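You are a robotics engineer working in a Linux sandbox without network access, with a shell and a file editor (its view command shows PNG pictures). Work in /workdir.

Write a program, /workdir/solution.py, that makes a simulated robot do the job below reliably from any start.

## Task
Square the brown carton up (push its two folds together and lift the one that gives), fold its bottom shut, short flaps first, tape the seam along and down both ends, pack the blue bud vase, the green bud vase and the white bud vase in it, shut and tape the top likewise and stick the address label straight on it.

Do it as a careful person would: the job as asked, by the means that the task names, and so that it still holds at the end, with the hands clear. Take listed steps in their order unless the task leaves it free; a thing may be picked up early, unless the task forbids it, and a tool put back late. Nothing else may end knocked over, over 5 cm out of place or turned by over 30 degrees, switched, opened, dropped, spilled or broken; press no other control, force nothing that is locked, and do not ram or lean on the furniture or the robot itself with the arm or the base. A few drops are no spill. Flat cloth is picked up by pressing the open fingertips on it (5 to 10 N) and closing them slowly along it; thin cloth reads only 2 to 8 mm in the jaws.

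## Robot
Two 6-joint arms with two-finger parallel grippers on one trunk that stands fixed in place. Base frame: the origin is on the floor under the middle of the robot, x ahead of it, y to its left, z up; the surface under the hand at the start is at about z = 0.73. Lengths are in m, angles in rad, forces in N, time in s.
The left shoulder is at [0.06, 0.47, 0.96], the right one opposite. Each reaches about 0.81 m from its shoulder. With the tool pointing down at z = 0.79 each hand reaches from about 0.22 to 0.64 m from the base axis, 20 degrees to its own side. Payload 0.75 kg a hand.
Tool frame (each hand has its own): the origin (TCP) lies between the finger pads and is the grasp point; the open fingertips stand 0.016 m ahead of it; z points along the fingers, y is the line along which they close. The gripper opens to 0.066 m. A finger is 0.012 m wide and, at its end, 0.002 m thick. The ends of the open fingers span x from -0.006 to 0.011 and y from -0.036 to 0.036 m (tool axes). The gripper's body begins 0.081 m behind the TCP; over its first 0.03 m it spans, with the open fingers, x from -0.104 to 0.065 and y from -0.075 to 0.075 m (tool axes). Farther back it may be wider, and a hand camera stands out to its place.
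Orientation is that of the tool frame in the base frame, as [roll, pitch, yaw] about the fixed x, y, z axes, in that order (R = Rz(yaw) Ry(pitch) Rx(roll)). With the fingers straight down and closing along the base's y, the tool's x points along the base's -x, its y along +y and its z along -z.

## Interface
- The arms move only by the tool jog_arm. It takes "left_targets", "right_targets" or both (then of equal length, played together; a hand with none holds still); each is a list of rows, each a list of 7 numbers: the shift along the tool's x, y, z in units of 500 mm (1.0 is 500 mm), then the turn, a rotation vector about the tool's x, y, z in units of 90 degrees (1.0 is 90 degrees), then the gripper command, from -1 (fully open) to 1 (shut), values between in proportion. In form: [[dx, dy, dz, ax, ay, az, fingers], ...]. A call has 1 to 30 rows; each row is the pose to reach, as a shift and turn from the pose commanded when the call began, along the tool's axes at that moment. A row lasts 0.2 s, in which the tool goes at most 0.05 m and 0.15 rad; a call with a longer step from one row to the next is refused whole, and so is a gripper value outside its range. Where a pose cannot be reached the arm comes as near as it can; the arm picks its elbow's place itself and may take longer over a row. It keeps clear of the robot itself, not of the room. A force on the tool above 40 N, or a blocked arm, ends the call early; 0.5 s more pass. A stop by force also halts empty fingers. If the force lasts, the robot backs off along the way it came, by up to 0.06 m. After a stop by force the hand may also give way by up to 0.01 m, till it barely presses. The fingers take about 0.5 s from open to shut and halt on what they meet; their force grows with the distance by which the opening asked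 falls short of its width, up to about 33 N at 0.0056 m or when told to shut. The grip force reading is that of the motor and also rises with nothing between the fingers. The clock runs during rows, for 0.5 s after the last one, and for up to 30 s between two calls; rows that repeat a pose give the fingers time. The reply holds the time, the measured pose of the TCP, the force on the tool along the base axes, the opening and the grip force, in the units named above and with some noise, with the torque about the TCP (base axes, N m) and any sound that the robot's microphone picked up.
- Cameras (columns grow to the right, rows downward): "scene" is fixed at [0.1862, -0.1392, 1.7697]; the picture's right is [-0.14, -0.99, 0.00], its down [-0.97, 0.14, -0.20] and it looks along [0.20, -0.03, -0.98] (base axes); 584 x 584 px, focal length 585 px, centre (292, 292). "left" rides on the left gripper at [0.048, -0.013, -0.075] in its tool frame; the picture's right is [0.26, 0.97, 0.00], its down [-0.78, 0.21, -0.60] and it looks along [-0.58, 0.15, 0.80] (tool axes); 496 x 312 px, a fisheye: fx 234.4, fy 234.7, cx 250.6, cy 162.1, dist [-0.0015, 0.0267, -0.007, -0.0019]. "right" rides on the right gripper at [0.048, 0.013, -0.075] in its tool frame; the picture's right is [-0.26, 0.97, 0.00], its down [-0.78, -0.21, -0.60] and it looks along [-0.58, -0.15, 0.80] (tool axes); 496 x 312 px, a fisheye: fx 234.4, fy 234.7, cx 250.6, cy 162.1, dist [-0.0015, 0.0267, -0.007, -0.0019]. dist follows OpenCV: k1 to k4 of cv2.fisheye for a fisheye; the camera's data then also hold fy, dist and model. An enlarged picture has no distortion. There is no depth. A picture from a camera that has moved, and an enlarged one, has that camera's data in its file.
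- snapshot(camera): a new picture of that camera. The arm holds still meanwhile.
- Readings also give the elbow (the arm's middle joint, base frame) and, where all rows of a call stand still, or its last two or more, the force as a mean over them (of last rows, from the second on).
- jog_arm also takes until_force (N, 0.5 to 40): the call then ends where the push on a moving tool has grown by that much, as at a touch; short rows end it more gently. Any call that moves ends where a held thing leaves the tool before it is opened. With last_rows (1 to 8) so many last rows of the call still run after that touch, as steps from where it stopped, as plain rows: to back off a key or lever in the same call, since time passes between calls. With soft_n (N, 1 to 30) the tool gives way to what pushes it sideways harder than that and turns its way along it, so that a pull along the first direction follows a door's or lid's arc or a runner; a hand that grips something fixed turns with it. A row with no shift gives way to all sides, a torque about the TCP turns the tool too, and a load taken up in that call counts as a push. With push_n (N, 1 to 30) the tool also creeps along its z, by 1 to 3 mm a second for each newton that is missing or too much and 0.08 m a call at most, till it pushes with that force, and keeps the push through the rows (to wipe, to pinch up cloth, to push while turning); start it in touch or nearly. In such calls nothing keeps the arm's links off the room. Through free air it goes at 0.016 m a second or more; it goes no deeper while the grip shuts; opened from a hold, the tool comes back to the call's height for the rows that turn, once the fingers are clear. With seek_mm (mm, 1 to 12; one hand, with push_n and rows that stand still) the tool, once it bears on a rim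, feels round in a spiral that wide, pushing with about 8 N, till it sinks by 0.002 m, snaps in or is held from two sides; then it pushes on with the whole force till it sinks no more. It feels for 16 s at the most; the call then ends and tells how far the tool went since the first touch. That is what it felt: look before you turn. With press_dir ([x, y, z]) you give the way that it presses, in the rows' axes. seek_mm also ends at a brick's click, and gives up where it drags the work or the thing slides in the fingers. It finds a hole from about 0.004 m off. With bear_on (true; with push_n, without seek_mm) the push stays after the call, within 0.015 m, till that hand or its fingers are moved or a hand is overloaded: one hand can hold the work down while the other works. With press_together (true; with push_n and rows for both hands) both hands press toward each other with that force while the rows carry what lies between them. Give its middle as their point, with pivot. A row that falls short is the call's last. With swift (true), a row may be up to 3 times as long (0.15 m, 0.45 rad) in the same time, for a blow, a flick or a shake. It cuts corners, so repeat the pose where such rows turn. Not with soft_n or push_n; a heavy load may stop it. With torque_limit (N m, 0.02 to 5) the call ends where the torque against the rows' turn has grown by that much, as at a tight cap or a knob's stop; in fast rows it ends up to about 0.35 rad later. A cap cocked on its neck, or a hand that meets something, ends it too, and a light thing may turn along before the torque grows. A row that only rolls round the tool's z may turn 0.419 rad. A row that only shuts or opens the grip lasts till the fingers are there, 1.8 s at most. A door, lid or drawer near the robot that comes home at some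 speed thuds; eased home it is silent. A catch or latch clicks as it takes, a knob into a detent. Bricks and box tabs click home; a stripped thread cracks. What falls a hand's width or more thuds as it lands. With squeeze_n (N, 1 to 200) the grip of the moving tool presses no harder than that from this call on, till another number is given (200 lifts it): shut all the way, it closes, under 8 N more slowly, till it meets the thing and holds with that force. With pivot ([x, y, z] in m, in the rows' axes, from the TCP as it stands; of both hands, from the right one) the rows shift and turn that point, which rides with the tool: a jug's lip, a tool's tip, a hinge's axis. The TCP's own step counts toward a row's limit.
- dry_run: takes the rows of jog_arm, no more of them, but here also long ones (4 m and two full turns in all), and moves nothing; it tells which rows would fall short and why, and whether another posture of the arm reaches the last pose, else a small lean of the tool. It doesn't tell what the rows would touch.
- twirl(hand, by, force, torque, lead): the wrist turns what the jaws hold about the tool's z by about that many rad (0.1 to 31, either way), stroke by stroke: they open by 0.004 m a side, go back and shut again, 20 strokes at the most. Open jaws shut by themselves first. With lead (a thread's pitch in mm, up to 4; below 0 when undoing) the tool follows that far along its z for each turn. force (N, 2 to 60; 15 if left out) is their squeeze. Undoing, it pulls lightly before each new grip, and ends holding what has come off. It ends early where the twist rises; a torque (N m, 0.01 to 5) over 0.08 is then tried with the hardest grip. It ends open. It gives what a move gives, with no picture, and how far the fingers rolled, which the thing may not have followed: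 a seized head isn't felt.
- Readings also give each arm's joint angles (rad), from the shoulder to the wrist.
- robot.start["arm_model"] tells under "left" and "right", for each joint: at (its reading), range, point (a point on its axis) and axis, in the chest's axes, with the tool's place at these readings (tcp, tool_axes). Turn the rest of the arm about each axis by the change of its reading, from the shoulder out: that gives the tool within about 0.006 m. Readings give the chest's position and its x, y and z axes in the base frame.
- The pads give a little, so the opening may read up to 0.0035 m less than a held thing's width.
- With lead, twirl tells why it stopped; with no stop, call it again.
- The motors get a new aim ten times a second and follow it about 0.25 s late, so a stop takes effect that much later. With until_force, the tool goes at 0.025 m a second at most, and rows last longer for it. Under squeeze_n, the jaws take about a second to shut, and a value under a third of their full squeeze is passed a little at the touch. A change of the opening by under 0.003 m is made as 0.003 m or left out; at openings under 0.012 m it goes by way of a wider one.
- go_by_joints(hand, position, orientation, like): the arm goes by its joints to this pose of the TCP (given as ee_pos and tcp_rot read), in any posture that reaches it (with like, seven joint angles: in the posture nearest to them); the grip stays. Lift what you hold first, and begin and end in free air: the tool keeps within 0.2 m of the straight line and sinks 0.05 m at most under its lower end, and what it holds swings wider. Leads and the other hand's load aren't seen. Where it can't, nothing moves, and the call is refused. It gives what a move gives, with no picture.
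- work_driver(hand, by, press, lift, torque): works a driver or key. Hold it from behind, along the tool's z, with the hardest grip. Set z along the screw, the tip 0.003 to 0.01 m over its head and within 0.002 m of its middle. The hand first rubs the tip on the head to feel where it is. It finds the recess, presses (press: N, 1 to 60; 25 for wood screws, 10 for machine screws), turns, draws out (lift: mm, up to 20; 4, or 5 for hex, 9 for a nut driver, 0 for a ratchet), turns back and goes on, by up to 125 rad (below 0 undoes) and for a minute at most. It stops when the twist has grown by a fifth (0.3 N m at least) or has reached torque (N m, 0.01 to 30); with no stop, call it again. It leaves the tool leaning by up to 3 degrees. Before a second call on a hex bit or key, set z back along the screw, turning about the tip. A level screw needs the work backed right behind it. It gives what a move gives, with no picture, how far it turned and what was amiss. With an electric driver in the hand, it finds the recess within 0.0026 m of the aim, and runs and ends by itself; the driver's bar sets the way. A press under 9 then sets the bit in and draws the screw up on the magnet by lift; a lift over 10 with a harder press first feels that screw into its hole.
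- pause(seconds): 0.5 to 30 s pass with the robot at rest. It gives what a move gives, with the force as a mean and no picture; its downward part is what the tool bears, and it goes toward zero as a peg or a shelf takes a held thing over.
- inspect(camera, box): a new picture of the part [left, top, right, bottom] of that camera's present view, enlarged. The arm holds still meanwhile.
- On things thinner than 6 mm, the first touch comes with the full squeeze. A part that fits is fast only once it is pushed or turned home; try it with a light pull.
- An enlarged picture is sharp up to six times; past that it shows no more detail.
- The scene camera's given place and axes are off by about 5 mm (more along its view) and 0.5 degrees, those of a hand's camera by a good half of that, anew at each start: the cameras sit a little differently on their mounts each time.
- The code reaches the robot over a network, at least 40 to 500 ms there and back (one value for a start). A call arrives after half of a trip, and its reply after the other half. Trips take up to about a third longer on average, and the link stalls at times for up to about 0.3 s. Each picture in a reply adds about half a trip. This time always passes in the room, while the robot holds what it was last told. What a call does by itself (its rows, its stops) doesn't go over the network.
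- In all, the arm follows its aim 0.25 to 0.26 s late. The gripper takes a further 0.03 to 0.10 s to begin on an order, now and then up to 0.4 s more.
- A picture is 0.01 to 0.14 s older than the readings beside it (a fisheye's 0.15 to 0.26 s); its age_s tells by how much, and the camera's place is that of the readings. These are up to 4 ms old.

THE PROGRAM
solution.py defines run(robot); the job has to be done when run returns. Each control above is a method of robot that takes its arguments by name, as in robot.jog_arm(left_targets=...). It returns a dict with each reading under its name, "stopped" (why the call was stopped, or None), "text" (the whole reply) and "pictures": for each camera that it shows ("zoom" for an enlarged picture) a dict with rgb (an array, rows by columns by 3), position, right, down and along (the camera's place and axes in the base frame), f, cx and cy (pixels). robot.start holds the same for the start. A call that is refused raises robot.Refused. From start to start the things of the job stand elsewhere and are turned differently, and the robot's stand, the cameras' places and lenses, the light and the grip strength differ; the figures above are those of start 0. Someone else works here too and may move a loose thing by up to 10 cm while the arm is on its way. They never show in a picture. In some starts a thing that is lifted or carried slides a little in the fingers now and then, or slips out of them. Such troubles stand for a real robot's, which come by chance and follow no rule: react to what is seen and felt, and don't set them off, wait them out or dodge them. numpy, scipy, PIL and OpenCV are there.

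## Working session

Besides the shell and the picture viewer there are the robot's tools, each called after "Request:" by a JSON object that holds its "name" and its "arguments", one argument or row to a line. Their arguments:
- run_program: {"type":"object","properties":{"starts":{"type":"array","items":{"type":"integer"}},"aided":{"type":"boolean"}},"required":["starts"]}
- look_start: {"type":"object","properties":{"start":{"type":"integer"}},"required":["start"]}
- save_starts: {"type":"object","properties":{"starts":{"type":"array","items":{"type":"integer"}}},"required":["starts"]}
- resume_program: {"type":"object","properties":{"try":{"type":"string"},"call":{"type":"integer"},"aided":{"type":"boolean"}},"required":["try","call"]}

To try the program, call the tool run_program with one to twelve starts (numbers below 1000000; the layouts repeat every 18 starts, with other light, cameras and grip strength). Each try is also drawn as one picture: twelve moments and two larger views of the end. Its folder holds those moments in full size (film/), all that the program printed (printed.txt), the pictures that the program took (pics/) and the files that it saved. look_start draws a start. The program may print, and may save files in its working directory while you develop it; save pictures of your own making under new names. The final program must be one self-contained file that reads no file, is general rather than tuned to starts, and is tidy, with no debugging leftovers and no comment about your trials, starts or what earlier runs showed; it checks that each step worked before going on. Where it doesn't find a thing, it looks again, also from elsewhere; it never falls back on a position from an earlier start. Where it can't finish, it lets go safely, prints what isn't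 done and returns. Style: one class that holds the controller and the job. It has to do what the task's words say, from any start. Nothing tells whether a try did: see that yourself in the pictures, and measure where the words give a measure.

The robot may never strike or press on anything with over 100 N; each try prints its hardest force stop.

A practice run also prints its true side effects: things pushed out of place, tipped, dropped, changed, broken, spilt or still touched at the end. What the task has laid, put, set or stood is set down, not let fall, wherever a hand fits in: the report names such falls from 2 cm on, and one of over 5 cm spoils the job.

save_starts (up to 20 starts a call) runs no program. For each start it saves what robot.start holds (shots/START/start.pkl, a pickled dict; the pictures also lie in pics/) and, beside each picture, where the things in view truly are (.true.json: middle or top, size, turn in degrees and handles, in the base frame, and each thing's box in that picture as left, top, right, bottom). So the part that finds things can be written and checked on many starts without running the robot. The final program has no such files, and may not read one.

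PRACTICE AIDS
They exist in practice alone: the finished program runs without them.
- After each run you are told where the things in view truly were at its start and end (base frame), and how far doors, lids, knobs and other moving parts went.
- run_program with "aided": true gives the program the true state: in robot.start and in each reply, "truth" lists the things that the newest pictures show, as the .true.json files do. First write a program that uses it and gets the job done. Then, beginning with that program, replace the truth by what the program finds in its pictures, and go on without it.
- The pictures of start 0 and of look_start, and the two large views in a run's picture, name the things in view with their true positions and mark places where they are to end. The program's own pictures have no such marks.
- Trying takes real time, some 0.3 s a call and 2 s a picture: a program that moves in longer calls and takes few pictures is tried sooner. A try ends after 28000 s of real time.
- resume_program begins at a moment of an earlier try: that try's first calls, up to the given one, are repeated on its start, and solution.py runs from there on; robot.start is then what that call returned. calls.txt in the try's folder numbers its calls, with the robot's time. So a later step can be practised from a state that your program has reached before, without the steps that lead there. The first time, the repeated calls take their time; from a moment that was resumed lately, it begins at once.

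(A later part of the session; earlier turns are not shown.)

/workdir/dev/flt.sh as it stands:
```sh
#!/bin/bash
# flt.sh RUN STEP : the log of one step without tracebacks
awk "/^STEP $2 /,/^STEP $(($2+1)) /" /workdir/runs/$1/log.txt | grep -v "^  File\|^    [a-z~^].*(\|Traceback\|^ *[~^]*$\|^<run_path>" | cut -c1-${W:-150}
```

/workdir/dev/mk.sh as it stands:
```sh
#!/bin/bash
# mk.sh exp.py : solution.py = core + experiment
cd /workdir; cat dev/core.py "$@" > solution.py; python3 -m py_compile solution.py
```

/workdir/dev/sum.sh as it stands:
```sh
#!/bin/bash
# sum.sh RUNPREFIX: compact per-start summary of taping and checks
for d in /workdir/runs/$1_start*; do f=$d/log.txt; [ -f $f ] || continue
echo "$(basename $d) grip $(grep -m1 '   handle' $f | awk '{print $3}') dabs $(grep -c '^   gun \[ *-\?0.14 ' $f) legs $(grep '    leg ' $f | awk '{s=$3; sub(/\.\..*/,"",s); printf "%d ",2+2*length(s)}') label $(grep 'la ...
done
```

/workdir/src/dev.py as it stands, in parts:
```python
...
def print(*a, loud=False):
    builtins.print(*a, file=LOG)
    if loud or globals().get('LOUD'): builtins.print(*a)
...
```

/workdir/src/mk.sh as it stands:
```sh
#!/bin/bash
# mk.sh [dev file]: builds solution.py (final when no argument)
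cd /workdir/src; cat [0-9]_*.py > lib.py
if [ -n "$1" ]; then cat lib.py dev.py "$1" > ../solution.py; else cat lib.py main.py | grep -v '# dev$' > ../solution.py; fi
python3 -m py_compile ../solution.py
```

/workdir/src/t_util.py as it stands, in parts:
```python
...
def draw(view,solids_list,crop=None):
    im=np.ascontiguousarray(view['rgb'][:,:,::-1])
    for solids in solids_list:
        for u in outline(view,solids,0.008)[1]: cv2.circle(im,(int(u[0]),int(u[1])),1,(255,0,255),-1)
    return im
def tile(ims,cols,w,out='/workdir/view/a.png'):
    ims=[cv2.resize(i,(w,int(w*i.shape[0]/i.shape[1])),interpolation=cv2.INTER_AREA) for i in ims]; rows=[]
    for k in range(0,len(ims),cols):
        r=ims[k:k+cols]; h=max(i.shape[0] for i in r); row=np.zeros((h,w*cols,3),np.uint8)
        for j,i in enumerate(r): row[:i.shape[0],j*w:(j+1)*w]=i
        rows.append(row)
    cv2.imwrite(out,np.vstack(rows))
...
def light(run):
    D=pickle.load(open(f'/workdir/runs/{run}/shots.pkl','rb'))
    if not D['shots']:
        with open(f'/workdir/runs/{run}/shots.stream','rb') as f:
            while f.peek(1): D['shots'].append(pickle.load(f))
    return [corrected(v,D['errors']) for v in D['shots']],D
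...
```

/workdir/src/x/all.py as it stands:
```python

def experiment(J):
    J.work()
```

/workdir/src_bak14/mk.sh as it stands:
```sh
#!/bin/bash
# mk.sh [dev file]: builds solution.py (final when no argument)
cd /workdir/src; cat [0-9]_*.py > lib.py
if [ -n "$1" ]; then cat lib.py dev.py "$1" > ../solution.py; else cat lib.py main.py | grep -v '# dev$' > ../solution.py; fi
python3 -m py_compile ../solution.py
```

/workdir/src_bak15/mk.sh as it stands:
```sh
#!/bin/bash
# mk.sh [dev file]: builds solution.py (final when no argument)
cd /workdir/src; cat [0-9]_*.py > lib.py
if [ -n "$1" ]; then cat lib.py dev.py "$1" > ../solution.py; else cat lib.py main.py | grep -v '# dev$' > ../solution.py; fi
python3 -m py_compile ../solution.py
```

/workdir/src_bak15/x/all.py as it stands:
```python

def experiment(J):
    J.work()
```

Request:
{"name": "resume_program", "arguments": {
  "try": "157_start11",
  "call": 98,
  "aided": true
}}

```text
start 11: the program ran to its end; ended at 310 s after 75 calls; force stops 0; side effects: none; picture: runs/158_start11/film.png
truly, at the start (base frame, m): brown carton middle [0.388, -0.334, 0.732], turned -63.0 degrees; bud vase middle [0.373, 0.011, 0.777], turned -93.0 degrees; brown carton inside top [0.351, -0.353, 0.798], turned -63.0 degrees; bud vase middle [0.371, 0.107, 0.777], turned -93.0 degrees; bud vase middle [0.29, 0.058, 0.777], turned -93.0 degrees; address label middle [0.477, -0.059, 0.805], turned -80.0 degrees; brown carton left wall middle [0.372, -0.302, 0.738], turned to 2.0 degrees (shut 90.0, open 0.0); brown carton left bottom flap middle [0.303, -0.338, 0.738], turned to 0.0 degrees (shut 90.0, open 0.0); vase board middle [0.333, 0.061, 0.736], turned 87.0 degrees; brown carton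 front bottom flap middle [0.316, -0.371, 0.732], turned to 0.0 degrees (shut 90.0, open 0.0); label feeder middle [0.508, -0.054, 0.767], turned -80.0 degrees; brown carton left top flap middle [0.441, -0.267, 0.738], turned to 0.0 degrees (shut 90.0, open 0.0); brown carton front top flap middle [0.46, -0.296, 0.732], turned to 0.0 degrees (shut 90.0, open 0.0); brown carton back wall middle [0.448, -0.449, 0.74], turned to 178.0 degrees (shut 90.0, open 0.0); brown carton back bottom flap middle [0.376, -0.486, 0.74], turned to 0.0 degrees (shut 90.0, open 0.0); brown carton back top flap middle [0.52, -0.412, 0.74], turned to 0.0 degrees (shut 90.0, open 0.0)
truly, at the end (base frame, m): brown carton middle [0.385, -0.335, 0.732], turned -66.0 degrees; bud vase middle [0.373, 0.011, 0.777], turned -93.0 degrees; brown carton inside top [0.346, -0.353, 0.799], turned -66.0 degrees; bud vase middle [0.371, 0.107, 0.777], turned -93.0 degrees; bud vase middle [0.29, 0.058, 0.777], turned -93.0 degrees; address label middle [0.477, -0.059, 0.805], turned -80.0 degrees; brown carton left bottom flap middle [0.3, -0.335, 0.738], turned to -0.0 degrees (shut 90.0, open 0.0); brown carton front bottom flap middle [0.311, -0.369, 0.732], turned to 0.1 degrees (shut 90.0, open 0.0); brown carton left wall middle [0.37, -0.303, 0.738], turned to 2.0 degrees (shut 90.0, open 0.0); vase board middle [0.333, 0.061, 0.736], turned 87.0 degrees; brown carton left top flap middle [0.441, -0.272, 0.738], turned to -0.0 degrees (shut 90.0, open 0.0); brown carton front top flap middle [0.459, -0.302, 0.732], turned to 0.2 degrees (shut 90.0, open 0.0); brown carton back bottom flap middle [0.364, -0.487, 0.74], turned to 0.0 degrees (shut 90.0, open 0.0); brown carton back wall middle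 [0.438, -0.454, 0.74], turned to 178.0 degrees (shut 90.0, open 0.0)
truly, parts that move: brown carton left wall turns from 90 (shut) to 0 (open) degrees: 2 at the start, 2 to 2 on the way, 2 at the end; brown carton left bottom flap turns from 90 (shut) to 0 (open) degrees: 0 at the start, 0 to 0 on the way, -0 at the end; brown carton front bottom flap turns from 90 (shut) to 0 (open) degrees: 0 at the start, 0 to 0.1 on the way, 0.1 at the end; brown carton left top flap turns from 90 (shut) to 0 (open) degrees: 0 at the start, 0 to 0 on the way, -0 at the end; brown carton front top flap turns from 90 (shut) to 0 (open) degrees: 0 at the start, 0 to 0.2 on the way, 0.2 at the end; brown carton back wall turns from 90 (shut) to 0 (open) degrees: 178 at the start, 178 to 178 on the way, 178 at the end; brown carton back bottom flap turns from 90 (shut) to 0 (open) degrees: 0 at the start, 0 to 0 on the way, 0 at the end; brown carton back top flap turns from 90 (shut) to 0 (open) degrees: 0 at the start, 0 to 0.7 on the way, 0.7 at the end
TROUBLE 1 call 117 <run_path>.Trouble: the tape gun is out of reach
done True
end 309.2 calls 173 real 95 step 1 MB 179
```

```bash
cd /workdir/src; grep -h "hang (\|handle near\|gun fit" ../runs/158_start11/log.txt | cut -c1-100; ./mk.sh x/all.py; cp -r ../src ../src_bak16; df -h /workdir | tail -1
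```

```text
   gun fit 2 0 [ 0.655 -0.293 94.906] [0.59 0.52 0.81] 137
   gun fit 2 0 [ 0.654 -0.293 95.073] [0.63 0.55 0.8 ] 130
   gun fit 2 0 [ 0.655 -0.293 94.945] [0.59 0.41 0.74] 120
   hang (60, 180, -28) -0.03315684539281068
   gun fit 2 0 [ 0.654 -0.293 95.033] [0.63 0.55 0.8 ] 131
   gun fit 2 0 [ 0.655 -0.293 94.949] [0.59 0.41 0.72] 118
   hang (60, 180, -28) -0.03311477112149826
   handle near [ 2.156 -3.067  0.596] 0.8979591836734694 44
   gun fit 2 0 [ 0.567 -0.676 21.527] [0.56 0.73 0.78] 134
/dev/vda        252G   54G   28G  67% /
```

Request:
{"name": "run_program", "arguments": {
  "starts": [4082,4083,4084,4085,4086,4087]
}}

```text
start 4082: the program ran to its end; ended at 1870 s after 1049 calls; force stops 0; side effects: none; picture: runs/159_start4082/film.png
truly, at the start (base frame, m): bud vase middle [0.329, 0.086, 0.777], turned 81.0 degrees; brown carton inside top [0.441, -0.211, 0.798], turned -85.0 degrees; bud vase middle [0.323, -0.01, 0.777], turned 81.0 degrees; bud vase middle [0.408, 0.031, 0.777], turned 81.0 degrees; address label middle [0.535, 0.09, 0.805], turned -59.0 degrees; brown carton left bottom flap middle [0.403, -0.179, 0.738], turned to 0.0 degrees (shut 90.0, open 0.0); brown carton front bottom flap middle [0.402, -0.214, 0.732], turned to 0.0 degrees (shut 90.0, open 0.0); brown carton left wall middle [0.48, -0.172, 0.738], turned to 2.0 degrees (shut 90.0, open 0.0); brown carton back bottom flap middle [0.413, -0.343, 0.74], turned to 0.0 degrees (shut 90.0, open 0.0); vase board middle [0.365, 0.032, 0.736], turned -99.0 degrees; brown carton back wall middle [0.494, -0.337, 0.74], turned to 178.0 degrees (shut 90.0, open 0.0); brown carton left top flap middle [0.557, -0.166, 0.738], turned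 to 0.0 degrees (shut 90.0, open 0.0); brown carton front top flap middle [0.564, -0.2, 0.732], turned to 0.0 degrees (shut 90.0, open 0.0); brown carton back top flap middle [0.575, -0.33, 0.74], turned to 0.0 degrees (shut 90.0, open 0.0); label feeder middle [0.562, 0.107, 0.767], turned -59.0 degrees; red tape gun middle [0.435, -0.504, 0.759], turned -9.0 degrees
truly, at the end (base frame, m): brown carton middle [0.446, -0.128, 0.78], turned -40.0 degrees; address label middle [0.419, -0.159, 0.83], turned -130.0 degrees; brown carton left top flap middle [0.35, -0.136, 0.824], turned to 90.0 degrees (shut 90.0, open 0.0); brown carton back top flap middle [0.381, -0.205, 0.828], turned to 89.9 degrees (shut 90.0, open 0.0); brown carton back wall middle [0.36, -0.231, 0.78], turned to 90.0 degrees (shut 90.0, open 0.0); brown carton left wall middle [0.325, -0.114, 0.78], turned to 90.0 degrees (shut 90.0, open 0.0); brown carton front top flap middle [0.424, -0.154, 0.828], turned to 90.4 degrees (shut 90.0, open 0.0); brown carton right top flap middle [0.455, -0.224, 0.824], turned to 90.0 degrees (shut 90.0, open 0.0); vase board middle [0.371, 0.071, 0.736], turned -99.0 degrees; brown carton right wall middle [0.481, -0.245, 0.78], turned to 90.0 degrees (shut 90.0, open 0.0)
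truly, parts that move: brown carton left bottom flap turns from 90 (shut) to 0 (open) degrees: 0 at the start, 0 to 138.8 on the way, 89.7 at the end; brown carton front bottom flap turns from 90 (shut) to 0 (open) degrees: 0 at the start, -20.9 to 90.4 on the way, 90 at the end; brown carton left wall turns from 90 (shut) to 0 (open) degrees: 2 at the start, 2 to 135 on the way, 90 at the end; brown carton back bottom flap turns from 90 (shut) to 0 (open) degrees: 0 at the start, -31.3 to 90.4 on the way, 90 at the end; brown carton back wall turns from 90 (shut) to 0 (open) degrees: 178 at the start, 45 to 178 on the way, 90 at the end; brown carton left top flap turns from 90 (shut) to 0 (open) degrees: 0 at the start, 0 to 138.1 on the way, 90 at the end; brown carton front top flap turns from 90 (shut) to 0 (open) degrees: 0 at the start, -25.1 to 90.4 on the way, 90.4 at the end; brown carton back top flap turns from 90 (shut) to 0 (open) degrees: 0 at the start, -24.5 to 90.4 on the way, 89.9 at the end
end 1869.6 calls 1047 real 1197 step 14 MB 233

start 4083: the program ran to its end; ended at 1922 s after 1229 calls; force stops 0; side effects: none; picture: runs/159_start4083/film.png
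truly, at the start (base frame, m): bud vase middle [0.379, 0.144, 0.777], turned 8.0 degrees; brown carton inside top [0.393, -0.217, 0.798], turned -91.0 degrees; bud vase middle [0.285, 0.123, 0.777], turned 8.0 degrees; bud vase middle [0.348, 0.053, 0.777], turned 8.0 degrees; address label middle [0.496, 0.048, 0.805], turned -96.0 degrees; brown carton left bottom flap middle [0.358, -0.182, 0.738], turned to 0.0 degrees (shut 90.0, open 0.0); brown carton front bottom flap middle [0.354, -0.217, 0.732], turned to 0.0 degrees (shut 90.0, open 0.0); brown carton back bottom flap middle [0.352, -0.347, 0.74], turned to 0.0 degrees (shut 90.0, open 0.0); brown carton left wall middle [0.436, -0.183, 0.738], turned to 2.0 degrees (shut 90.0, open 0.0); brown carton back wall middle [0.433, -0.348, 0.74], turned to 178.0 degrees (shut 90.0, open 0.0); brown carton left top flap middle [0.513, -0.184, 0.738], turned to 0.0 degrees (shut 90.0, open 0.0); brown carton front top flap middle [0.516, -0.219, 0.732], turned to 0.0 degrees (shut 90.0, open 0.0); brown carton back top flap middle [0.515, -0.349, 0.74], turned to 0.0 degrees (shut 90.0, open 0.0); vase board middle [0.337, 0.095, 0.736], turned -172.0 degrees; red tape gun middle [0.414, -0.536, 0.759], turned -1.0 degrees; label feeder middle [0.528, 0.045, 0.767], turned -96.0 degrees
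truly, at the end (base frame, m): brown carton middle [0.441, -0.109, 0.78], turned -40.0 degrees; address label middle [0.42, -0.137, 0.83], turned -129.0 degrees; brown carton back top flap middle [0.377, -0.187, 0.828], turned to 89.8 degrees (shut 90.0, open 0.0); brown carton left top flap middle [0.346, -0.117, 0.824], turned to 90.0 degrees (shut 90.0, open 0.0); brown carton back wall middle [0.356, -0.212, 0.78], turned to 90.5 degrees (shut 90.0, open 0.0); brown carton left wall middle [0.32, -0.096, 0.78], turned to 89.5 degrees (shut 90.0, open 0.0); brown carton front top flap middle [0.419, -0.134, 0.828], turned to 90.4 degrees (shut 90.0, open 0.0); vase board middle [0.332, 0.135, 0.736], turned -172.0 degrees; brown carton right top flap middle [0.451, -0.204, 0.824], turned to 90.0 degrees (shut 90.0, open 0.0); brown carton right wall middle [0.477, -0.225, 0.78], turned to 89.5 degrees (shut 90.0, open 0.0)
truly, parts that move: brown carton left bottom flap turns from 90 (shut) to 0 (open) degrees: 0 at the start, 0 to 138.5 on the way, 89.6 at the end; brown carton front bottom flap turns from 90 (shut) to 0 (open) degrees: 0 at the start, -22.8 to 90.4 on the way, 90 at the end; brown carton back bottom flap turns from 90 (shut) to 0 (open) degrees: 0 at the start, -30 to 90.4 on the way, 90 at the end; brown carton left wall turns from 90 (shut) to 0 (open) degrees: 2 at the start, 2 to 135 on the way, 89.5 at the end; brown carton back wall turns from 90 (shut) to 0 (open) degrees: 178 at the start, 45 to 178 on the way, 90.5 at the end; brown carton left top flap turns from 90 (shut) to 0 (open) degrees: 0 at the start, 0 to 138.8 on the way, 90 at the end; brown carton front top flap turns from 90 (shut) to 0 (open) degrees: 0 at the start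, -25.8 to 90.4 on the way, 90.4 at the end; brown carton back top flap turns from 90 (shut) to 0 (open) degrees: 0 at the start, -24.7 to 90.4 on the way, 89.8 at the end
TROUBLE 5 call 372 <run_path>.Trouble: the tape gun is not in the fingers as it should be
end 1921.5 calls 1225 real 1265 step 14 MB 233

start 4084: the program ran to its end; ended at 1872 s after 1160 calls; force stops 0; side effects: none; picture: runs/159_start4084/film.png
truly, at the start (base frame, m): bud vase middle [0.313, 0.179, 0.777], turned 133.0 degrees; brown carton inside top [0.422, -0.09, 0.798], turned -125.0 degrees; bud vase middle [0.384, 0.114, 0.777], turned 133.0 degrees; bud vase middle [0.405, 0.206, 0.777], turned 133.0 degrees; address label middle [0.55, 0.105, 0.805], turned -88.0 degrees; brown carton front bottom flap middle [0.39, -0.067, 0.732], turned to 0.0 degrees (shut 90.0, open 0.0); brown carton left bottom flap middle [0.413, -0.041, 0.738], turned to 0.0 degrees (shut 90.0, open 0.0); brown carton back bottom flap middle [0.316, -0.174, 0.74], turned to 0.0 degrees (shut 90.0, open 0.0); brown carton left wall middle [0.477, -0.085, 0.738], turned to 2.0 degrees (shut 90.0, open 0.0); brown carton back wall middle [0.383, -0.221, 0.74], turned to 178.0 degrees (shut 90.0, open 0.0); vase board middle [0.377, 0.173, 0.736], turned -47.0 degrees; brown carton left top flap middle [0.54, -0.129, 0.738], turned to 0.0 degrees (shut 90.0, open 0.0); brown carton front top flap middle [0.524, -0.16, 0.732], turned to 0.0 degrees (shut 90.0, open 0.0); brown carton back top flap middle [0.45, -0.267, 0.74], turned to 0.0 degrees (shut 90.0, open 0.0); label feeder middle [0.582, 0.106, 0.767], turned -88.0 degrees
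truly, at the end (base frame, m): brown carton middle [0.436, -0.118, 0.78], turned -40.0 degrees; address label middle [0.418, -0.147, 0.83], turned -129.0 degrees; brown carton left top flap middle [0.341, -0.125, 0.824], turned to 90.0 degrees (shut 90.0, open 0.0); brown carton back top flap middle [0.373, -0.196, 0.828], turned to 89.8 degrees (shut 90.0, open 0.0); brown carton back wall middle [0.352, -0.221, 0.78], turned to 90.7 degrees (shut 90.0, open 0.0); brown carton left wall middle [0.316, -0.104, 0.78], turned to 89.3 degrees (shut 90.0, open 0.0); brown carton front top flap middle [0.415, -0.143, 0.828], turned to 90.4 degrees (shut 90.0, open 0.0); brown carton right top flap middle [0.447, -0.214, 0.824], turned to 90.1 degrees (shut 90.0, open 0.0); vase board middle [0.377, 0.173, 0.736], turned -47.0 degrees; brown carton right wall middle [0.472, -0.235, 0.78], turned to 89.3 degrees (shut 90.0, open 0.0); red tape gun middle [0.437, -0.473, 0.759], turned 8.0 degrees
truly, parts that move: brown carton front bottom flap turns from 90 (shut) to 0 (open) degrees: 0 at the start, -19.5 to 90.5 on the way, 90 at the end; brown carton left bottom flap turns from 90 (shut) to 0 (open) degrees: 0 at the start, 0 to 139.9 on the way, 89.6 at the end; brown carton back bottom flap turns from 90 (shut) to 0 (open) degrees: 0 at the start, -31.9 to 90.6 on the way, 90 at the end; brown carton left wall turns from 90 (shut) to 0 (open) degrees: 2 at the start, 2 to 135 on the way, 89.3 at the end; brown carton back wall turns from 90 (shut) to 0 (open) degrees: 178 at the start, 45 to 178 on the way, 90.7 at the end; brown carton left top flap turns from 90 (shut) to 0 (open) degrees: 0 at the start, 0 to 137.8 on the way, 90 at the end; brown carton front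 top flap turns from 90 (shut) to 0 (open) degrees: 0 at the start, -28.1 to 90.4 on the way, 90.4 at the end; brown carton back top flap turns from 90 (shut) to 0 (open) degrees: 0 at the start, -21.4 to 90.4 on the way, 89.8 at the end
TROUBLE 8 call 596 <run_path>.Trouble: the left hand has lost its hold
end 1871.8 calls 1156 real 1179 step 14 MB 233

start 4085: the program ran to its end; ended at 1682 s after 1100 calls; force stops 0; side effects: none; picture: runs/159_start4085/film.png
truly, at the start (base frame, m): bud vase middle [0.439, 0.109, 0.777], turned -94.0 degrees; brown carton inside top [0.438, -0.253, 0.798], turned -77.0 degrees; bud vase middle [0.437, 0.205, 0.777], turned -94.0 degrees; bud vase middle [0.356, 0.157, 0.777], turned -94.0 degrees; address label middle [0.589, 0.015, 0.805], turned -88.0 degrees; brown carton left bottom flap middle [0.396, -0.226, 0.738], turned to 0.0 degrees (shut 90.0, open 0.0); brown carton front bottom flap middle [0.4, -0.261, 0.732], turned to 0.0 degrees (shut 90.0, open 0.0); brown carton left wall middle [0.472, -0.209, 0.738], turned to 2.0 degrees (shut 90.0, open 0.0); brown carton back bottom flap middle [0.428, -0.388, 0.74], turned to 0.0 degrees (shut 90.0, open 0.0); brown carton left top flap middle [0.547, -0.192, 0.738], turned to 0.0 degrees (shut 90.0, open 0.0); brown carton back wall middle [0.508, -0.37, 0.74], turned to 178.0 degrees (shut 90.0, open 0.0); brown carton front top flap middle [0.559, -0.226, 0.732], turned to 0.0 degrees (shut 90.0, open 0.0); brown carton back top flap middle [0.587, -0.352, 0.74], turned to 0.0 degrees (shut 90.0, open 0.0); vase board middle [0.399, 0.16, 0.736], turned 86.0 degrees; red tape gun middle [0.478, -0.55, 0.759], turned 5.0 degrees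; label feeder middle [0.621, 0.017, 0.767], turned -88.0 degrees
truly, at the end (base frame, m): brown carton middle [0.445, -0.114, 0.78], turned -40.0 degrees; address label middle [0.423, -0.144, 0.83], turned -129.0 degrees; brown carton back top flap middle [0.381, -0.192, 0.828], turned to 89.7 degrees (shut 90.0, open 0.0); brown carton left top flap middle [0.35, -0.121, 0.824], turned to 90.1 degrees (shut 90.0, open 0.0); brown carton back wall middle [0.36, -0.217, 0.78], turned to 90.9 degrees (shut 90.0, open 0.0); brown carton left wall middle [0.324, -0.1, 0.78], turned to 89.1 degrees (shut 90.0, open 0.0); brown carton front top flap middle [0.423, -0.139, 0.828], turned to 90.4 degrees (shut 90.0, open 0.0); brown carton right top flap middle [0.455, -0.21, 0.824], turned to 90.1 degrees (shut 90.0, open 0.0); vase board middle [0.399, 0.16, 0.736], turned 86.0 degrees; brown carton right wall middle [0.48, -0.231, 0.78], turned to 89.1 degrees (shut 90.0, open 0.0)
truly, parts that move: brown carton left bottom flap turns from 90 (shut) to 0 (open) degrees: 0 at the start, 0 to 140.5 on the way, 89.7 at the end; brown carton front bottom flap turns from 90 (shut) to 0 (open) degrees: 0 at the start, -19.4 to 90.5 on the way, 90 at the end; brown carton left wall turns from 90 (shut) to 0 (open) degrees: 2 at the start, 2 to 135.1 on the way, 89.1 at the end; brown carton back bottom flap turns from 90 (shut) to 0 (open) degrees: 0 at the start, -29.9 to 90.5 on the way, 90 at the end; brown carton left top flap turns from 90 (shut) to 0 (open) degrees: 0 at the start, 0 to 138.9 on the way, 90.1 at the end; brown carton back wall turns from 90 (shut) to 0 (open) degrees: 178 at the start, 45 to 178 on the way, 90.9 at the end; brown carton front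 top flap turns from 90 (shut) to 0 (open) degrees: 0 at the start, -25.2 to 90.4 on the way, 90.4 at the end; brown carton back top flap turns from 90 (shut) to 0 (open) degrees: 0 at the start, -19.3 to 90.4 on the way, 89.7 at the end
end 1681.8 calls 1098 real 1098 step 14 MB 233

start 4086: the program ran to its end; ended at 1845 s after 1054 calls; force stops 0; side effects: none; picture: runs/159_start4086/film.png
truly, at the start (base frame, m): brown carton middle [0.414, -0.231, 0.732], turned -92.0 degrees; bud vase middle [0.402, -0.038, 0.777], turned -91.0 degrees; brown carton inside top [0.372, -0.23, 0.798], turned -92.0 degrees; bud vase middle [0.395, 0.058, 0.777], turned -91.0 degrees; bud vase middle [0.316, 0.006, 0.777], turned -91.0 degrees; address label middle [0.538, -0.045, 0.805], turned -74.0 degrees; brown carton back wall middle [0.409, -0.361, 0.74], turned to 178.0 degrees (shut 90.0, open 0.0); vase board middle [0.36, 0.01, 0.736], turned 89.0 degrees; brown carton back bottom flap middle [0.327, -0.358, 0.74], turned to 0.0 degrees (shut 90.0, open 0.0); brown carton back top flap middle [0.49, -0.364, 0.74], turned to 0.0 degrees (shut 90.0, open 0.0); brown carton front bottom flap middle [0.333, -0.228, 0.732], turned to 0.0 degrees (shut 90.0, open 0.0); brown carton left wall middle [0.415, -0.196, 0.738], turned to 2.0 degrees (shut 90.0, open 0.0); brown carton front top flap middle [0.495, -0.235, 0.732], turned to 0.0 degrees (shut 90.0, open 0.0); brown carton left bottom flap middle [0.338, -0.193, 0.738], turned to 0.0 degrees (shut 90.0, open 0.0); brown carton left top flap middle [0.493, -0.199, 0.738], turned to 0.0 degrees (shut 90.0, open 0.0); red tape gun middle [0.447, -0.601, 0.759], turned -18.0 degrees
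truly, at the end (base frame, m): brown carton middle [0.44, -0.134, 0.78], turned -36.0 degrees; address label middle [0.422, -0.163, 0.83], turned -126.0 degrees; brown carton left top flap middle [0.345, -0.148, 0.824], turned to 90.0 degrees (shut 90.0, open 0.0); brown carton back top flap middle [0.381, -0.216, 0.828], turned to 89.7 degrees (shut 90.0, open 0.0); brown carton left wall middle [0.318, -0.128, 0.78], turned to 89.6 degrees (shut 90.0, open 0.0); brown carton back wall middle [0.361, -0.243, 0.78], turned to 90.4 degrees (shut 90.0, open 0.0); brown carton front top flap middle [0.42, -0.161, 0.828], turned to 90.4 degrees (shut 90.0, open 0.0); brown carton right top flap middle [0.456, -0.229, 0.824], turned to 90.1 degrees (shut 90.0, open 0.0); brown carton right wall middle [0.482, -0.249, 0.78], turned to 89.6 degrees (shut 90.0, open 0.0); vase board middle [0.361, 0.052, 0.736], turned 88.0 degrees
truly, parts that move: brown carton back wall turns from 90 (shut) to 0 (open) degrees: 178 at the start, 45 to 178 on the way, 90.4 at the end; brown carton back bottom flap turns from 90 (shut) to 0 (open) degrees: 0 at the start, -31.1 to 90.4 on the way, 90 at the end; brown carton back top flap turns from 90 (shut) to 0 (open) degrees: 0 at the start, -24.4 to 90.4 on the way, 89.7 at the end; brown carton front bottom flap turns from 90 (shut) to 0 (open) degrees: 0 at the start, -23.3 to 90.4 on the way, 90 at the end; brown carton left wall turns from 90 (shut) to 0 (open) degrees: 2 at the start, 2 to 135 on the way, 89.6 at the end; brown carton front top flap turns from 90 (shut) to 0 (open) degrees: 0 at the start, -27.1 to 90.4 on the way, 90.4 at the end; brown carton left bottom flap turns from 90 (shut) to 0 (open) degrees: 0 at the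 start, 0 to 139.2 on the way, 89.6 at the end; brown carton left top flap turns from 90 (shut) to 0 (open) degrees: 0 at the start, 0 to 138.5 on the way, 90 at the end
end 1844.7 calls 1052 real 1189 step 14 MB 233

start 4087: the program ran to its end; ended at 1662 s after 1171 calls; force stops 0; side effects: none; picture: runs/159_start4087/film.png
truly, at the start (base frame, m): bud vase middle [0.342, 0.189, 0.777], turned 94.0 degrees; brown carton inside top [0.432, -0.186, 0.798], turned -123.0 degrees; bud vase middle [0.357, 0.094, 0.777], turned 94.0 degrees; bud vase middle [0.431, 0.152, 0.777], turned 94.0 degrees; address label middle [0.561, 0.0, 0.805], turned -103.0 degrees; brown carton front bottom flap middle [0.4, -0.164, 0.732], turned to 0.0 degrees (shut 90.0, open 0.0); brown carton left bottom flap middle [0.422, -0.137, 0.738], turned to 0.0 degrees (shut 90.0, open 0.0); brown carton back bottom flap middle [0.328, -0.272, 0.74], turned to 0.0 degrees (shut 90.0, open 0.0); brown carton left wall middle [0.487, -0.18, 0.738], turned to 2.0 degrees (shut 90.0, open 0.0); brown carton back wall middle [0.396, -0.317, 0.74], turned to 178.0 degrees (shut 90.0, open 0.0); brown carton left top flap middle [0.552, -0.222, 0.738], turned to 0.0 degrees (shut 90.0, open 0.0); brown carton front top flap middle [0.535, -0.254, 0.732], turned to 0.0 degrees (shut 90.0, open 0.0); brown carton back top flap middle [0.464, -0.362, 0.74], turned to 0.0 degrees (shut 90.0, open 0.0); vase board middle [0.388, 0.144, 0.736], turned -86.0 degrees; label feeder middle [0.592, -0.007, 0.767], turned -103.0 degrees; red tape gun middle [0.514, -0.521, 0.759], turned -17.0 degrees
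truly, at the end (base frame, m): brown carton middle [0.441, -0.115, 0.78], turned -40.0 degrees; address label middle [0.423, -0.144, 0.83], turned -130.0 degrees; brown carton back top flap middle [0.378, -0.193, 0.828], turned to 89.7 degrees (shut 90.0, open 0.0); brown carton left top flap middle [0.347, -0.122, 0.824], turned to 90.0 degrees (shut 90.0, open 0.0); brown carton back wall middle [0.356, -0.219, 0.78], turned to 91.2 degrees (shut 90.0, open 0.0); brown carton left wall middle [0.321, -0.101, 0.78], turned to 88.8 degrees (shut 90.0, open 0.0); brown carton front top flap middle [0.42, -0.14, 0.828], turned to 90.4 degrees (shut 90.0, open 0.0); brown carton right top flap middle [0.451, -0.212, 0.824], turned to 90.1 degrees (shut 90.0, open 0.0); vase board middle [0.386, 0.184, 0.736], turned -87.0 degrees; brown carton right wall middle [0.476, -0.233, 0.78], turned to 88.8 degrees (shut 90.0, open 0.0)
truly, parts that move: brown carton front bottom flap turns from 90 (shut) to 0 (open) degrees: 0 at the start, -22.3 to 90.4 on the way, 90 at the end; brown carton left bottom flap turns from 90 (shut) to 0 (open) degrees: 0 at the start, 0 to 141.5 on the way, 89.7 at the end; brown carton back bottom flap turns from 90 (shut) to 0 (open) degrees: 0 at the start, -27.6 to 90.4 on the way, 90 at the end; brown carton left wall turns from 90 (shut) to 0 (open) degrees: 2 at the start, 2 to 135 on the way, 88.8 at the end; brown carton back wall turns from 90 (shut) to 0 (open) degrees: 178 at the start, 45 to 178 on the way, 91.2 at the end; brown carton left top flap turns from 90 (shut) to 0 (open) degrees: 0 at the start, 0 to 139.2 on the way, 90 at the end; brown carton front top flap turns from 90 (shut) to 0 (open) degrees: 0 at the start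, -23.3 to 90.4 on the way, 90.4 at the end; brown carton back top flap turns from 90 (shut) to 0 (open) degrees: 0 at the start, -23.6 to 90.4 on the way, 89.7 at the end
end 1661.5 calls 1171 real 1153 step 14 MB 233
```

```bash
cd /workdir; dev/sum.sh 159; for s in 4082 4083 4084 4085 4086 4087; do tail -2 runs/159_start$s/log.txt | head -1; done; W=150 dev/flt.sh 159_start4084 8 | head -40; W=150 dev/flt.sh 159_start4083 5 | grep -v "^   gun \[" | head -24
```

```text
159_start4082 grip 33.0 dabs 22 legs 58 58 58 58  label -4.382 -4.564 0.266 hold (-90,18,38)(90,0,30)
159_start4083 grip 33.5 dabs 22 legs 58 58 58 58  label  1.263 -3.028 0.636 hold (-90,18,38)(90,0,30)
159_start4084 grip 32.9 dabs 22 legs 58 58 58 58  label  3.43 -1.815 0.478 hold (-90,18,38)(90,0,30)
159_start4085 grip 33.2 dabs 22 legs 58 58 58 58  label  0.802 -2.83 0.687 hold (-90,18,38)(90,0,30)
159_start4086 grip 30.6 dabs 22 legs 58 58 58 58  label  2.596 -1.694 -0.011 hold (-90,10,38)(90,10,30)
159_start4087 grip 24.8 dabs 29 legs 58 58 58 58  label  2.963 -1.33 0.277 hold (-90,18,38)(90,0,30)
The carton is packed, taped and labelled.
The carton is packed, taped and labelled.
The carton is packed, taped and labelled.
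The carton is packed, taped and labelled.
The carton is packed, taped and labelled.
The carton is packed, taped and labelled.
STEP 8 packing the blue vase
   watch [0.01, 0.0, 0.0, 0.0, 0.01]
   box [ 0.4   -0.171] [142.089  90.502   0.538  -9.824   2.615 -11.112] [] 0.8571428571428571
   relay [0.3   0.045 0.73 ] 0.0279
   vase blue [0. 1. 0.]
   vase blue [ 0.2 -0.4  0. ]
   neck 0.02
   >> 593 ['stopped in row 6 (left hand): the held thing left the tool; the commanded pose is now the measured one']
Trouble with packing the blue vase: the left hand has lost its hold.
TROUBLE 8 call 596 <run_path>.Trouble: the left hand has lost its hold
   l [0.318 0.183 0.839] e[2 0 1] F[ 0 -1 -7] r [ 0.171 -0.233  0.989] e[1 2 2] F[ 0 -1 -1]
 [992] trouble:  
  things []
   watch [0.01, 0.0, 0.0, 0.0]
   box [ 0.399 -0.171] [141.879  90.944   1.089  -9.259   1.703 -11.402] [0.84, 0.67, 0.65, 0.22, 0.2] 0.8466257668711656
   packed blue [0.0, 0.0, 0.09]
   packed blue [0.0, 0.0, 0.1]
   packed blue [0.0, 0.0, 0.08]
   relay [0.3   0.045 0.73 ] 0.0279
   vase blue [-0.6  0.4  0. ]
   vase blue [0.6 0.4 0. ]
   neck 0.0195
   seat [ 4.031 -0.845 -0.014] 0.0195
   vase blue [3. 0. 0.]
   vase blue [-0.2  0.2  0. ]
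   neck 0.0198
   seat [-0.537  1.559  0.004] 0.0198
   still [ 1.35  -0.458] [ 0.117 -0.241 -2.736 -0.824  1.14   0.575] 0.9469026548672567
  down l [0.165 0.254 0.987] e[-3  3  2] F[ 1 -3 -2] r [ 0.393 -0.208  0.793] e[-1 -1  0] F[1 1 2]
   packed blue [0.82, 0.0, 0.07]
   at [-0.012  0.035]
 [1136] after:  
MARK m9 call 698 t 1138.2
STEP 9 packing the green vase
STEP 5 shutting and taping the bottom
   watch [0.0, 0.0, 0.0, 0.0, 0.01]
   box [ 0.387 -0.165] [141.264  89.461  80.172 -11.294  85.199 -11.797] [] 0.8207705192629816
   still [-0.189 -1.947] [ 0.014  0.097  2.005  0.764 -4.274 -1.033] 0.7901785714285714
   box [ 0.396 -0.174] [144.802  87.079  77.999 -11.393  84.354 -11.774] [] 0.8053244592346089
   still [-0.127 -2.029] [ 0.14   0.012  2.508  0.796  1.514 -1.128] 0.8464912280701754
  long l [ 0.386 -0.151  0.897] e[-3  0  0] F[ 4 -6 13] r [ 0.372 -0.179  0.899] e[ 2 -1  2] F[-1  0 14]
  two l [ 0.361 -0.156  0.897] e[-4  2  0] F[  8 -14   6] r [ 0.371 -0.178  0.9  ] e[1 0 3] F[-2  0 13]
  held l [ 0.359 -0.154  0.897] e[-5  4  1] F[ 6 -9 12] r [ 0.34  -0.221  0.965] e[-1 -1 -2] F[ 8  7 -2]
   gun fit 2 0 [ 0.551 -0.597 -2.699] [0.58 0.67 0.86] 143
   gun q [-0.412 -0.135  2.635  1.593  0.226  1.259] [-0.412  0.447  2.645  2.753  0.635  0.03 ] 0.14646387749820633
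   gun near 1.0 63
   handle 0.022 33.5
   slip [-14.964  -0.342  -3.346] [-0.192  5.35  -0.066] [0.3]
Trouble with shutting and taping the bottom: the tape gun is not in the fingers as it should be.
TROUBLE 5 call 372 <run_path>.Trouble: the tape gun is not in the fingers as it should be
   l [ 0.358 -0.153  0.896] e[-7  5  0] F[ 1 -3 12] r [ 0.381 -0.557  0.861] e[ 2 -1  2] F[ 3 -1 -6]
 [620] trouble:  
  things []
   >> 374 ['stopped in row 8 (right hand): the held thing left the tool; the commanded pose is now the measured one']
   watch [0.0, 0.0, 0.0, 0.0]
   gun fit 2 0 [ 0.485 -0.606 -2.943] [0.61 0.74 0.89] 126
   box [ 0.399 -0.174] [142.466  88.985  88.623  52.713  87.911  54.408] [0.5, 0.54, 0.54, 0.78, 0.62] 0.7764390896921017
   redder [-1. -1. -1. -1. -2. -2. -6. -4. -1.  3.  1.  1.  1. -5. -2. -2. -2. -2. -1.]
```

```bash
cd /workdir/src; sed -n '/def look_at_vase/,/# -* the label\|def label_turn\|def take_label/p' 8_stages.py | head -120; sed -n '/^def on_neck/,/^# .*[Ll]abel/p' 5_moves.py
```

```text
    def look_at_vase(self, side, colour):
        """Measures a vase with the camera of the hand that is about to take it."""
        foot = vase_below(*self.true(self.snapshot(side)), self.vases[colour])
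        if foot is None:
            raise Trouble(f'the {colour} vase has been moved')
        self.note('vase', colour, (foot - self.vases[colour]) * 1000)  # dev
        self.note_vase(colour, foot)

    def sits_deep(self, side):
        """Whether the hand's camera sees the held vase well between the fingers and not out toward their tips."""
        view = self.true(self.snapshot(side))[0]
        frame = self.at(side) @ inverse(self.load[side].grasp)
        foot = vase_below(view, frame[:3, 3])
        self.note('seat', None if foot is None else 1000 * apply(inverse(frame), foot), self.opening[side])  # dev
        return foot is None or apply(inverse(frame), foot)[0] > -0.005

    def take_vase(self, side, colour, heading, pitch):
        """Lifts a vase a little by its neck, and takes it anew if it sits badly."""
        def hand(back):
            return vase_frame(self.vases[colour], heading) @ on_neck(pitch, back)

        self.reach(side, [hand(0.06), hand(0)], NECK_OPENING)
        self.look_at_vase(side, colour)
        for tries in range(3):
            self.settle(0.012, **{side: hand(0.027)})
            self.look_at_vase(side, colour)
            self.settle(0.006, **{side: [hand(0.018), shifted(hand(0), -0.0015 * tries * toward(heading))]})
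            self.fingers(side, 0, 20)
            self.note('neck', self.opening[side])  # dev
            self.hold(side, colour, 0.1, 0.03 * Z, VASE_POINTS, on_neck(pitch))
            self.glide(0.01, **{side: [raised(hand(0), up) for up in (0.002, 0.005, 0.035)]})
            self.check_vase(side)
            if self.sits_deep(side) or tries == 2:
                return
            self.glide(0.004, **{side: raised(hand(0), 0.002)})
            self.let_go(side, NECK_OPENING)
            self.note_vase(colour, self.vases[colour])

    def check_vase(self, side):
        if not 0.016 < self.opening[side] < 0.026:
            self.let_go(side, NECK_OPENING)
            raise Trouble('a vase is not in the fingers')

    def set_vase_down(self, side, foot):
        colour, grasp = self.load[side].name, self.load[side].grasp
        pitch = -np.arcsin(grasp[2, 2]) / DEG
        down = vase_frame(foot, best_hold(side, foot, (pitch,), self.obstacles())[0][0]) @ grasp
        self.reach(side, [raised(down, 0.035), down])
        self.check_vase(side)
        self.settle(0.01, **{side: raised(down, 0.012)})
        self.glide(0.004, **{side: raised(down, -0.002)})
        self.let_go(side, NECK_OPENING)
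        self.lift_off(side)
        self.note_vase(colour, foot)

    def relay(self, colour, pitches):
        """Has the left hand bring a vase within the right one's reach."""
        foot, blocks = self.vases[colour], self.obstacles([colour])
        (heading, pitch), _ = best_hold('left', foot, (80, 70, 60), blocks)
        spot, margin = plan_relay(pitch, pitches, self.blocks['board'][0], self.edge, blocks)
        self.note('relay', spot, margin)  # dev
        if margin < 0:
            raise Trouble(f'there is no room to hand the {colour} vase on')
        self.take_vase('left', colour, heading, pitch)
        self.set_vase_down('left', spot)
        self.park('left')

    def pack_vase(self, colour):
        slot = self.slots[0]
        (heading, pitch), margin = best_hold('right', self.vases[colour], slot[2], self.obstacles([colour]))
        if margin < 0.01:
            self.relay(colour, slot[2])
            (heading, pitch), _ = best_hold('right', self.vases[colour], slot[2], self.obstacles([colour]))
        self.take_vase('right', colour, heading, pitch)

        def way(skew):
            return [standing(self.box, True) @ T @ on_neck(pitch) for T in packing_way(slot, skew)]

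        skew = max((0, -5, 5, -10, 10),
                   key=lambda each: min(ease(easiest('right', way(each))), 0.15) - 0.002 * abs(each))
        self.reach('right', way(skew))
        self.check_vase('right')
        self.follow_box()
        self.settle(0.012, right=way(skew)[1:3])
        self.glide(0.005, right=way(skew)[3:])
        self.rep('down')  # dev
        self.let_go('right', 0.036)
        inward = -0.01 * np.sign(slot[0][0]) * toward(self.box[2])
        self.glide(0.01, right=[raised(way(skew)[-1], 0.02), shifted(way(skew)[2], inward)])
        self.lift_off('right', height=0.08)

    def packed_at(self, colour):
        """Looks down into the carton for a patch of a vase's glaze. Gives its place there, or None."""
        frame = standing(self.box, True)
        places = grid(np.arange(-0.08, 0.081, 0.005), np.arange(-0.045, 0.046, 0.005), [0])
        spots = apply(frame, places)
        for view in self.tour('right', frame[:3, 3], 0.27, 3, (65, 80, 95, 110), cone=16):
            view = self.true(view)[0]
            glaze = np.nan_to_num(sample(view['maps'][colour], project(view, spots[:, None] + 0.014 * RING))).mean(1)
            self.note('packed', colour, [round(float(np.nan_to_num(sample(view['maps'][c], project(view, spots[:, None] + 0.014 * RING))).mean(axis=1).max()), 2) for c in COLOURS])  # dev
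            if glaze.max() > 0.65:
                self.note('at', places[glaze > glaze.max() - 0.1, :2].mean(axis=0))  # dev
                return places[glaze > glaze.max() - 0.1, :2].mean(axis=0)
        return None

    # ------------------------------------------------------------ the label
def on_neck(pitch, back=0.0):
    """A hand with the middle of its fingertips where a vase's neck begins."""
    R = tool(0, pitch)
    return tip_at(0.058 * Z - back * R[:, 2], R, 0.001)


def vase_frame(foot, heading):
    return level(*foot, heading)


def best_hold(side, foot, pitches, blocks):
    """The heading and pitch with which a hand best takes or leaves a vase, and the margin that it has."""
    def margins(hold):
        yield 0.03 - 0.004 * abs(wrap(hold[0] - ahead)) - 0.0004 * (pitches[0] - hold[1])
        way = [on_neck(hold[1], 0.06), on_neck(hold[1]), raised(on_neck(hold[1]), 0.035)]
        yield leeway(side, carry(vase_frame(foot, hold[0]), way), NECK_OPENING, blocks)

    ahead = bearing(foot - SHOULDER[side])
    return best_of([(ahead + turn * DEG, pitch) for pitch in pitches for turn in (0, 20, -20, 45, -45, 80, -80)],
                   margins)


def packing_way(slot, skew):
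    """The vase's frames in the carton's frame, from above the flaps down into its slot."""
    (x, y), heading, _, (dx, dy) = slot
    floor, turn = CARD - LONG_H, spin(2, (heading + skew) * DEG)
    lean = -np.sign(x) * np.interp(abs(x + dx), [0.02, 0.04], [4, 10]) * DEG
    return [pose([x + dx, y + dy, floor + up], spin(1, lean) @ turn) for up in (0.185, 0.105, 0.05, 0.009)] + [
        pose([x, y, floor], spin(1, -np.sign(x) * 4 * DEG) @ turn)]


def plan_relay(pitch, pitches, board, edge, blocks):
    """A free spot on the board or the table where the left hand can set a vase down for the right one."""
    def margins(spot):
        yield 0.03 - 0.02 * abs(spot[0] - 0.36) - 0.02 * abs(spot[1])
        inside = -block_distance((board[0], BOARD_HALF + Z), spot)
        yield (inside - 0.012) if inside > 0 else min(-inside - 0.02, spot[0] - edge - 0.02)
        yield spare(spot + 0.02 * Z + VASE_POINTS, blocks) - 0.005
        yield best_hold('right', spot, pitches, blocks)[1]
        yield best_hold('left', spot, (pitch,), blocks)[1]

    spots = grid(np.arange(0.3, 0.48, 0.015), np.arange(-0.12, 0.1, 0.015), [TABLE])
    spots[block_distance(board, spots + 0.005 * Z) < 0, 2] = BOARD_TOP
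    return best_of(spots[np.argsort(norm(spots[:, :2] - [0.36, 0]))], margins)


# The label. Its frame lies in its middle, x toward the end that the left hand does not hold.
```

```bash
cd /workdir/src; grep -h "dropped\|^\[(" ../runs/154_start*/log.txt | cut -c1-260; python3 - <<'EOF'
from t_util import *
ims=[]
for s in (1,12,5,9):
    V,D=light(f'154_start{s}'); v=[v for v in V if v['camera']=='scene'][-1]; print(s,v['call'],v['rgb'].shape,[(t['centre'],t['tilt']) for t in v['truth'] if t['name']=='bud vase'])
    ims.append(draw(v,[]))
tile(ims,2,700)
EOF
```

```text
[([0.342, 0.19, 0.777], 0, 94.0), ([0.357, 0.094, 0.777], 0, 94.0), ([0.431, 0.152, 0.777], 0, 94.0)]
dropped blue [0.313 0.051 0.926] [([-0.611, 0.752, 0.027], 90, 146.0), ([0.357, 0.094, 0.777], 0, 94.0), ([0.431, 0.152, 0.777], 0, 94.0)]
[([0.359, -0.016, 0.777], 0, -98.0), ([0.364, 0.08, 0.777], 0, -98.0), ([0.28, 0.038, 0.777], 0, -98.0)]
[([0.446, 0.205, 0.777], 0, -15.0), ([0.352, 0.222, 0.777], 0, -15.0), ([0.383, 0.133, 0.777], 0, -15.0)]
dropped blue [0.33  0.041 0.947] [([0.304, 0.023, 0.754], 104, -43.0), ([0.352, 0.222, 0.777], 0, -15.0), ([0.383, 0.133, 0.777], 0, -15.0)]
dropped green [0.369 0.038 0.969] [([0.304, 0.023, 0.753], 106, -50.0), ([0.354, 0.017, 0.756], 90, -9.0), ([0.384, 0.136, 0.777], 0, -14.0)]
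[([0.406, 0.235, 0.777], 0, 1.0), ([0.31, 0.224, 0.777], 0, 1.0), ([0.365, 0.148, 0.777], 0, 1.0)]
dropped blue [0.34  0.116 0.905] [([0.389, 0.222, 0.766], 104, -19.0), ([0.31, 0.224, 0.777], 0, 1.0), ([0.365, 0.148, 0.777], 0, 1.0)]
dropped green [0.35  0.084 0.926] [([0.389, 0.222, 0.766], 104, -19.0), ([0.32, -0.163, 0.024], 104, -27.0), ([0.366, 0.148, 0.777], 0, 1.0)]
1 95 (584, 584, 3) [([-0.611, 0.752, 0.027], 90), ([0.357, 0.094, 0.777], 0), ([0.431, 0.152, 0.777], 0)]
12 78 (584, 584, 3) [([0.359, -0.016, 0.777], 0), ([0.364, 0.08, 0.777], 0), ([0.28, 0.038, 0.777], 0)]
5 112 (584, 584, 3) [([0.304, 0.023, 0.753], 106), ([0.354, 0.017, 0.756], 90), ([0.384, 0.136, 0.777], 0)]
9 120 (584, 584, 3) [([0.389, 0.222, 0.766], 104), ([0.32, -0.163, 0.024], 104), ([0.366, 0.148, 0.777], 0)]
```

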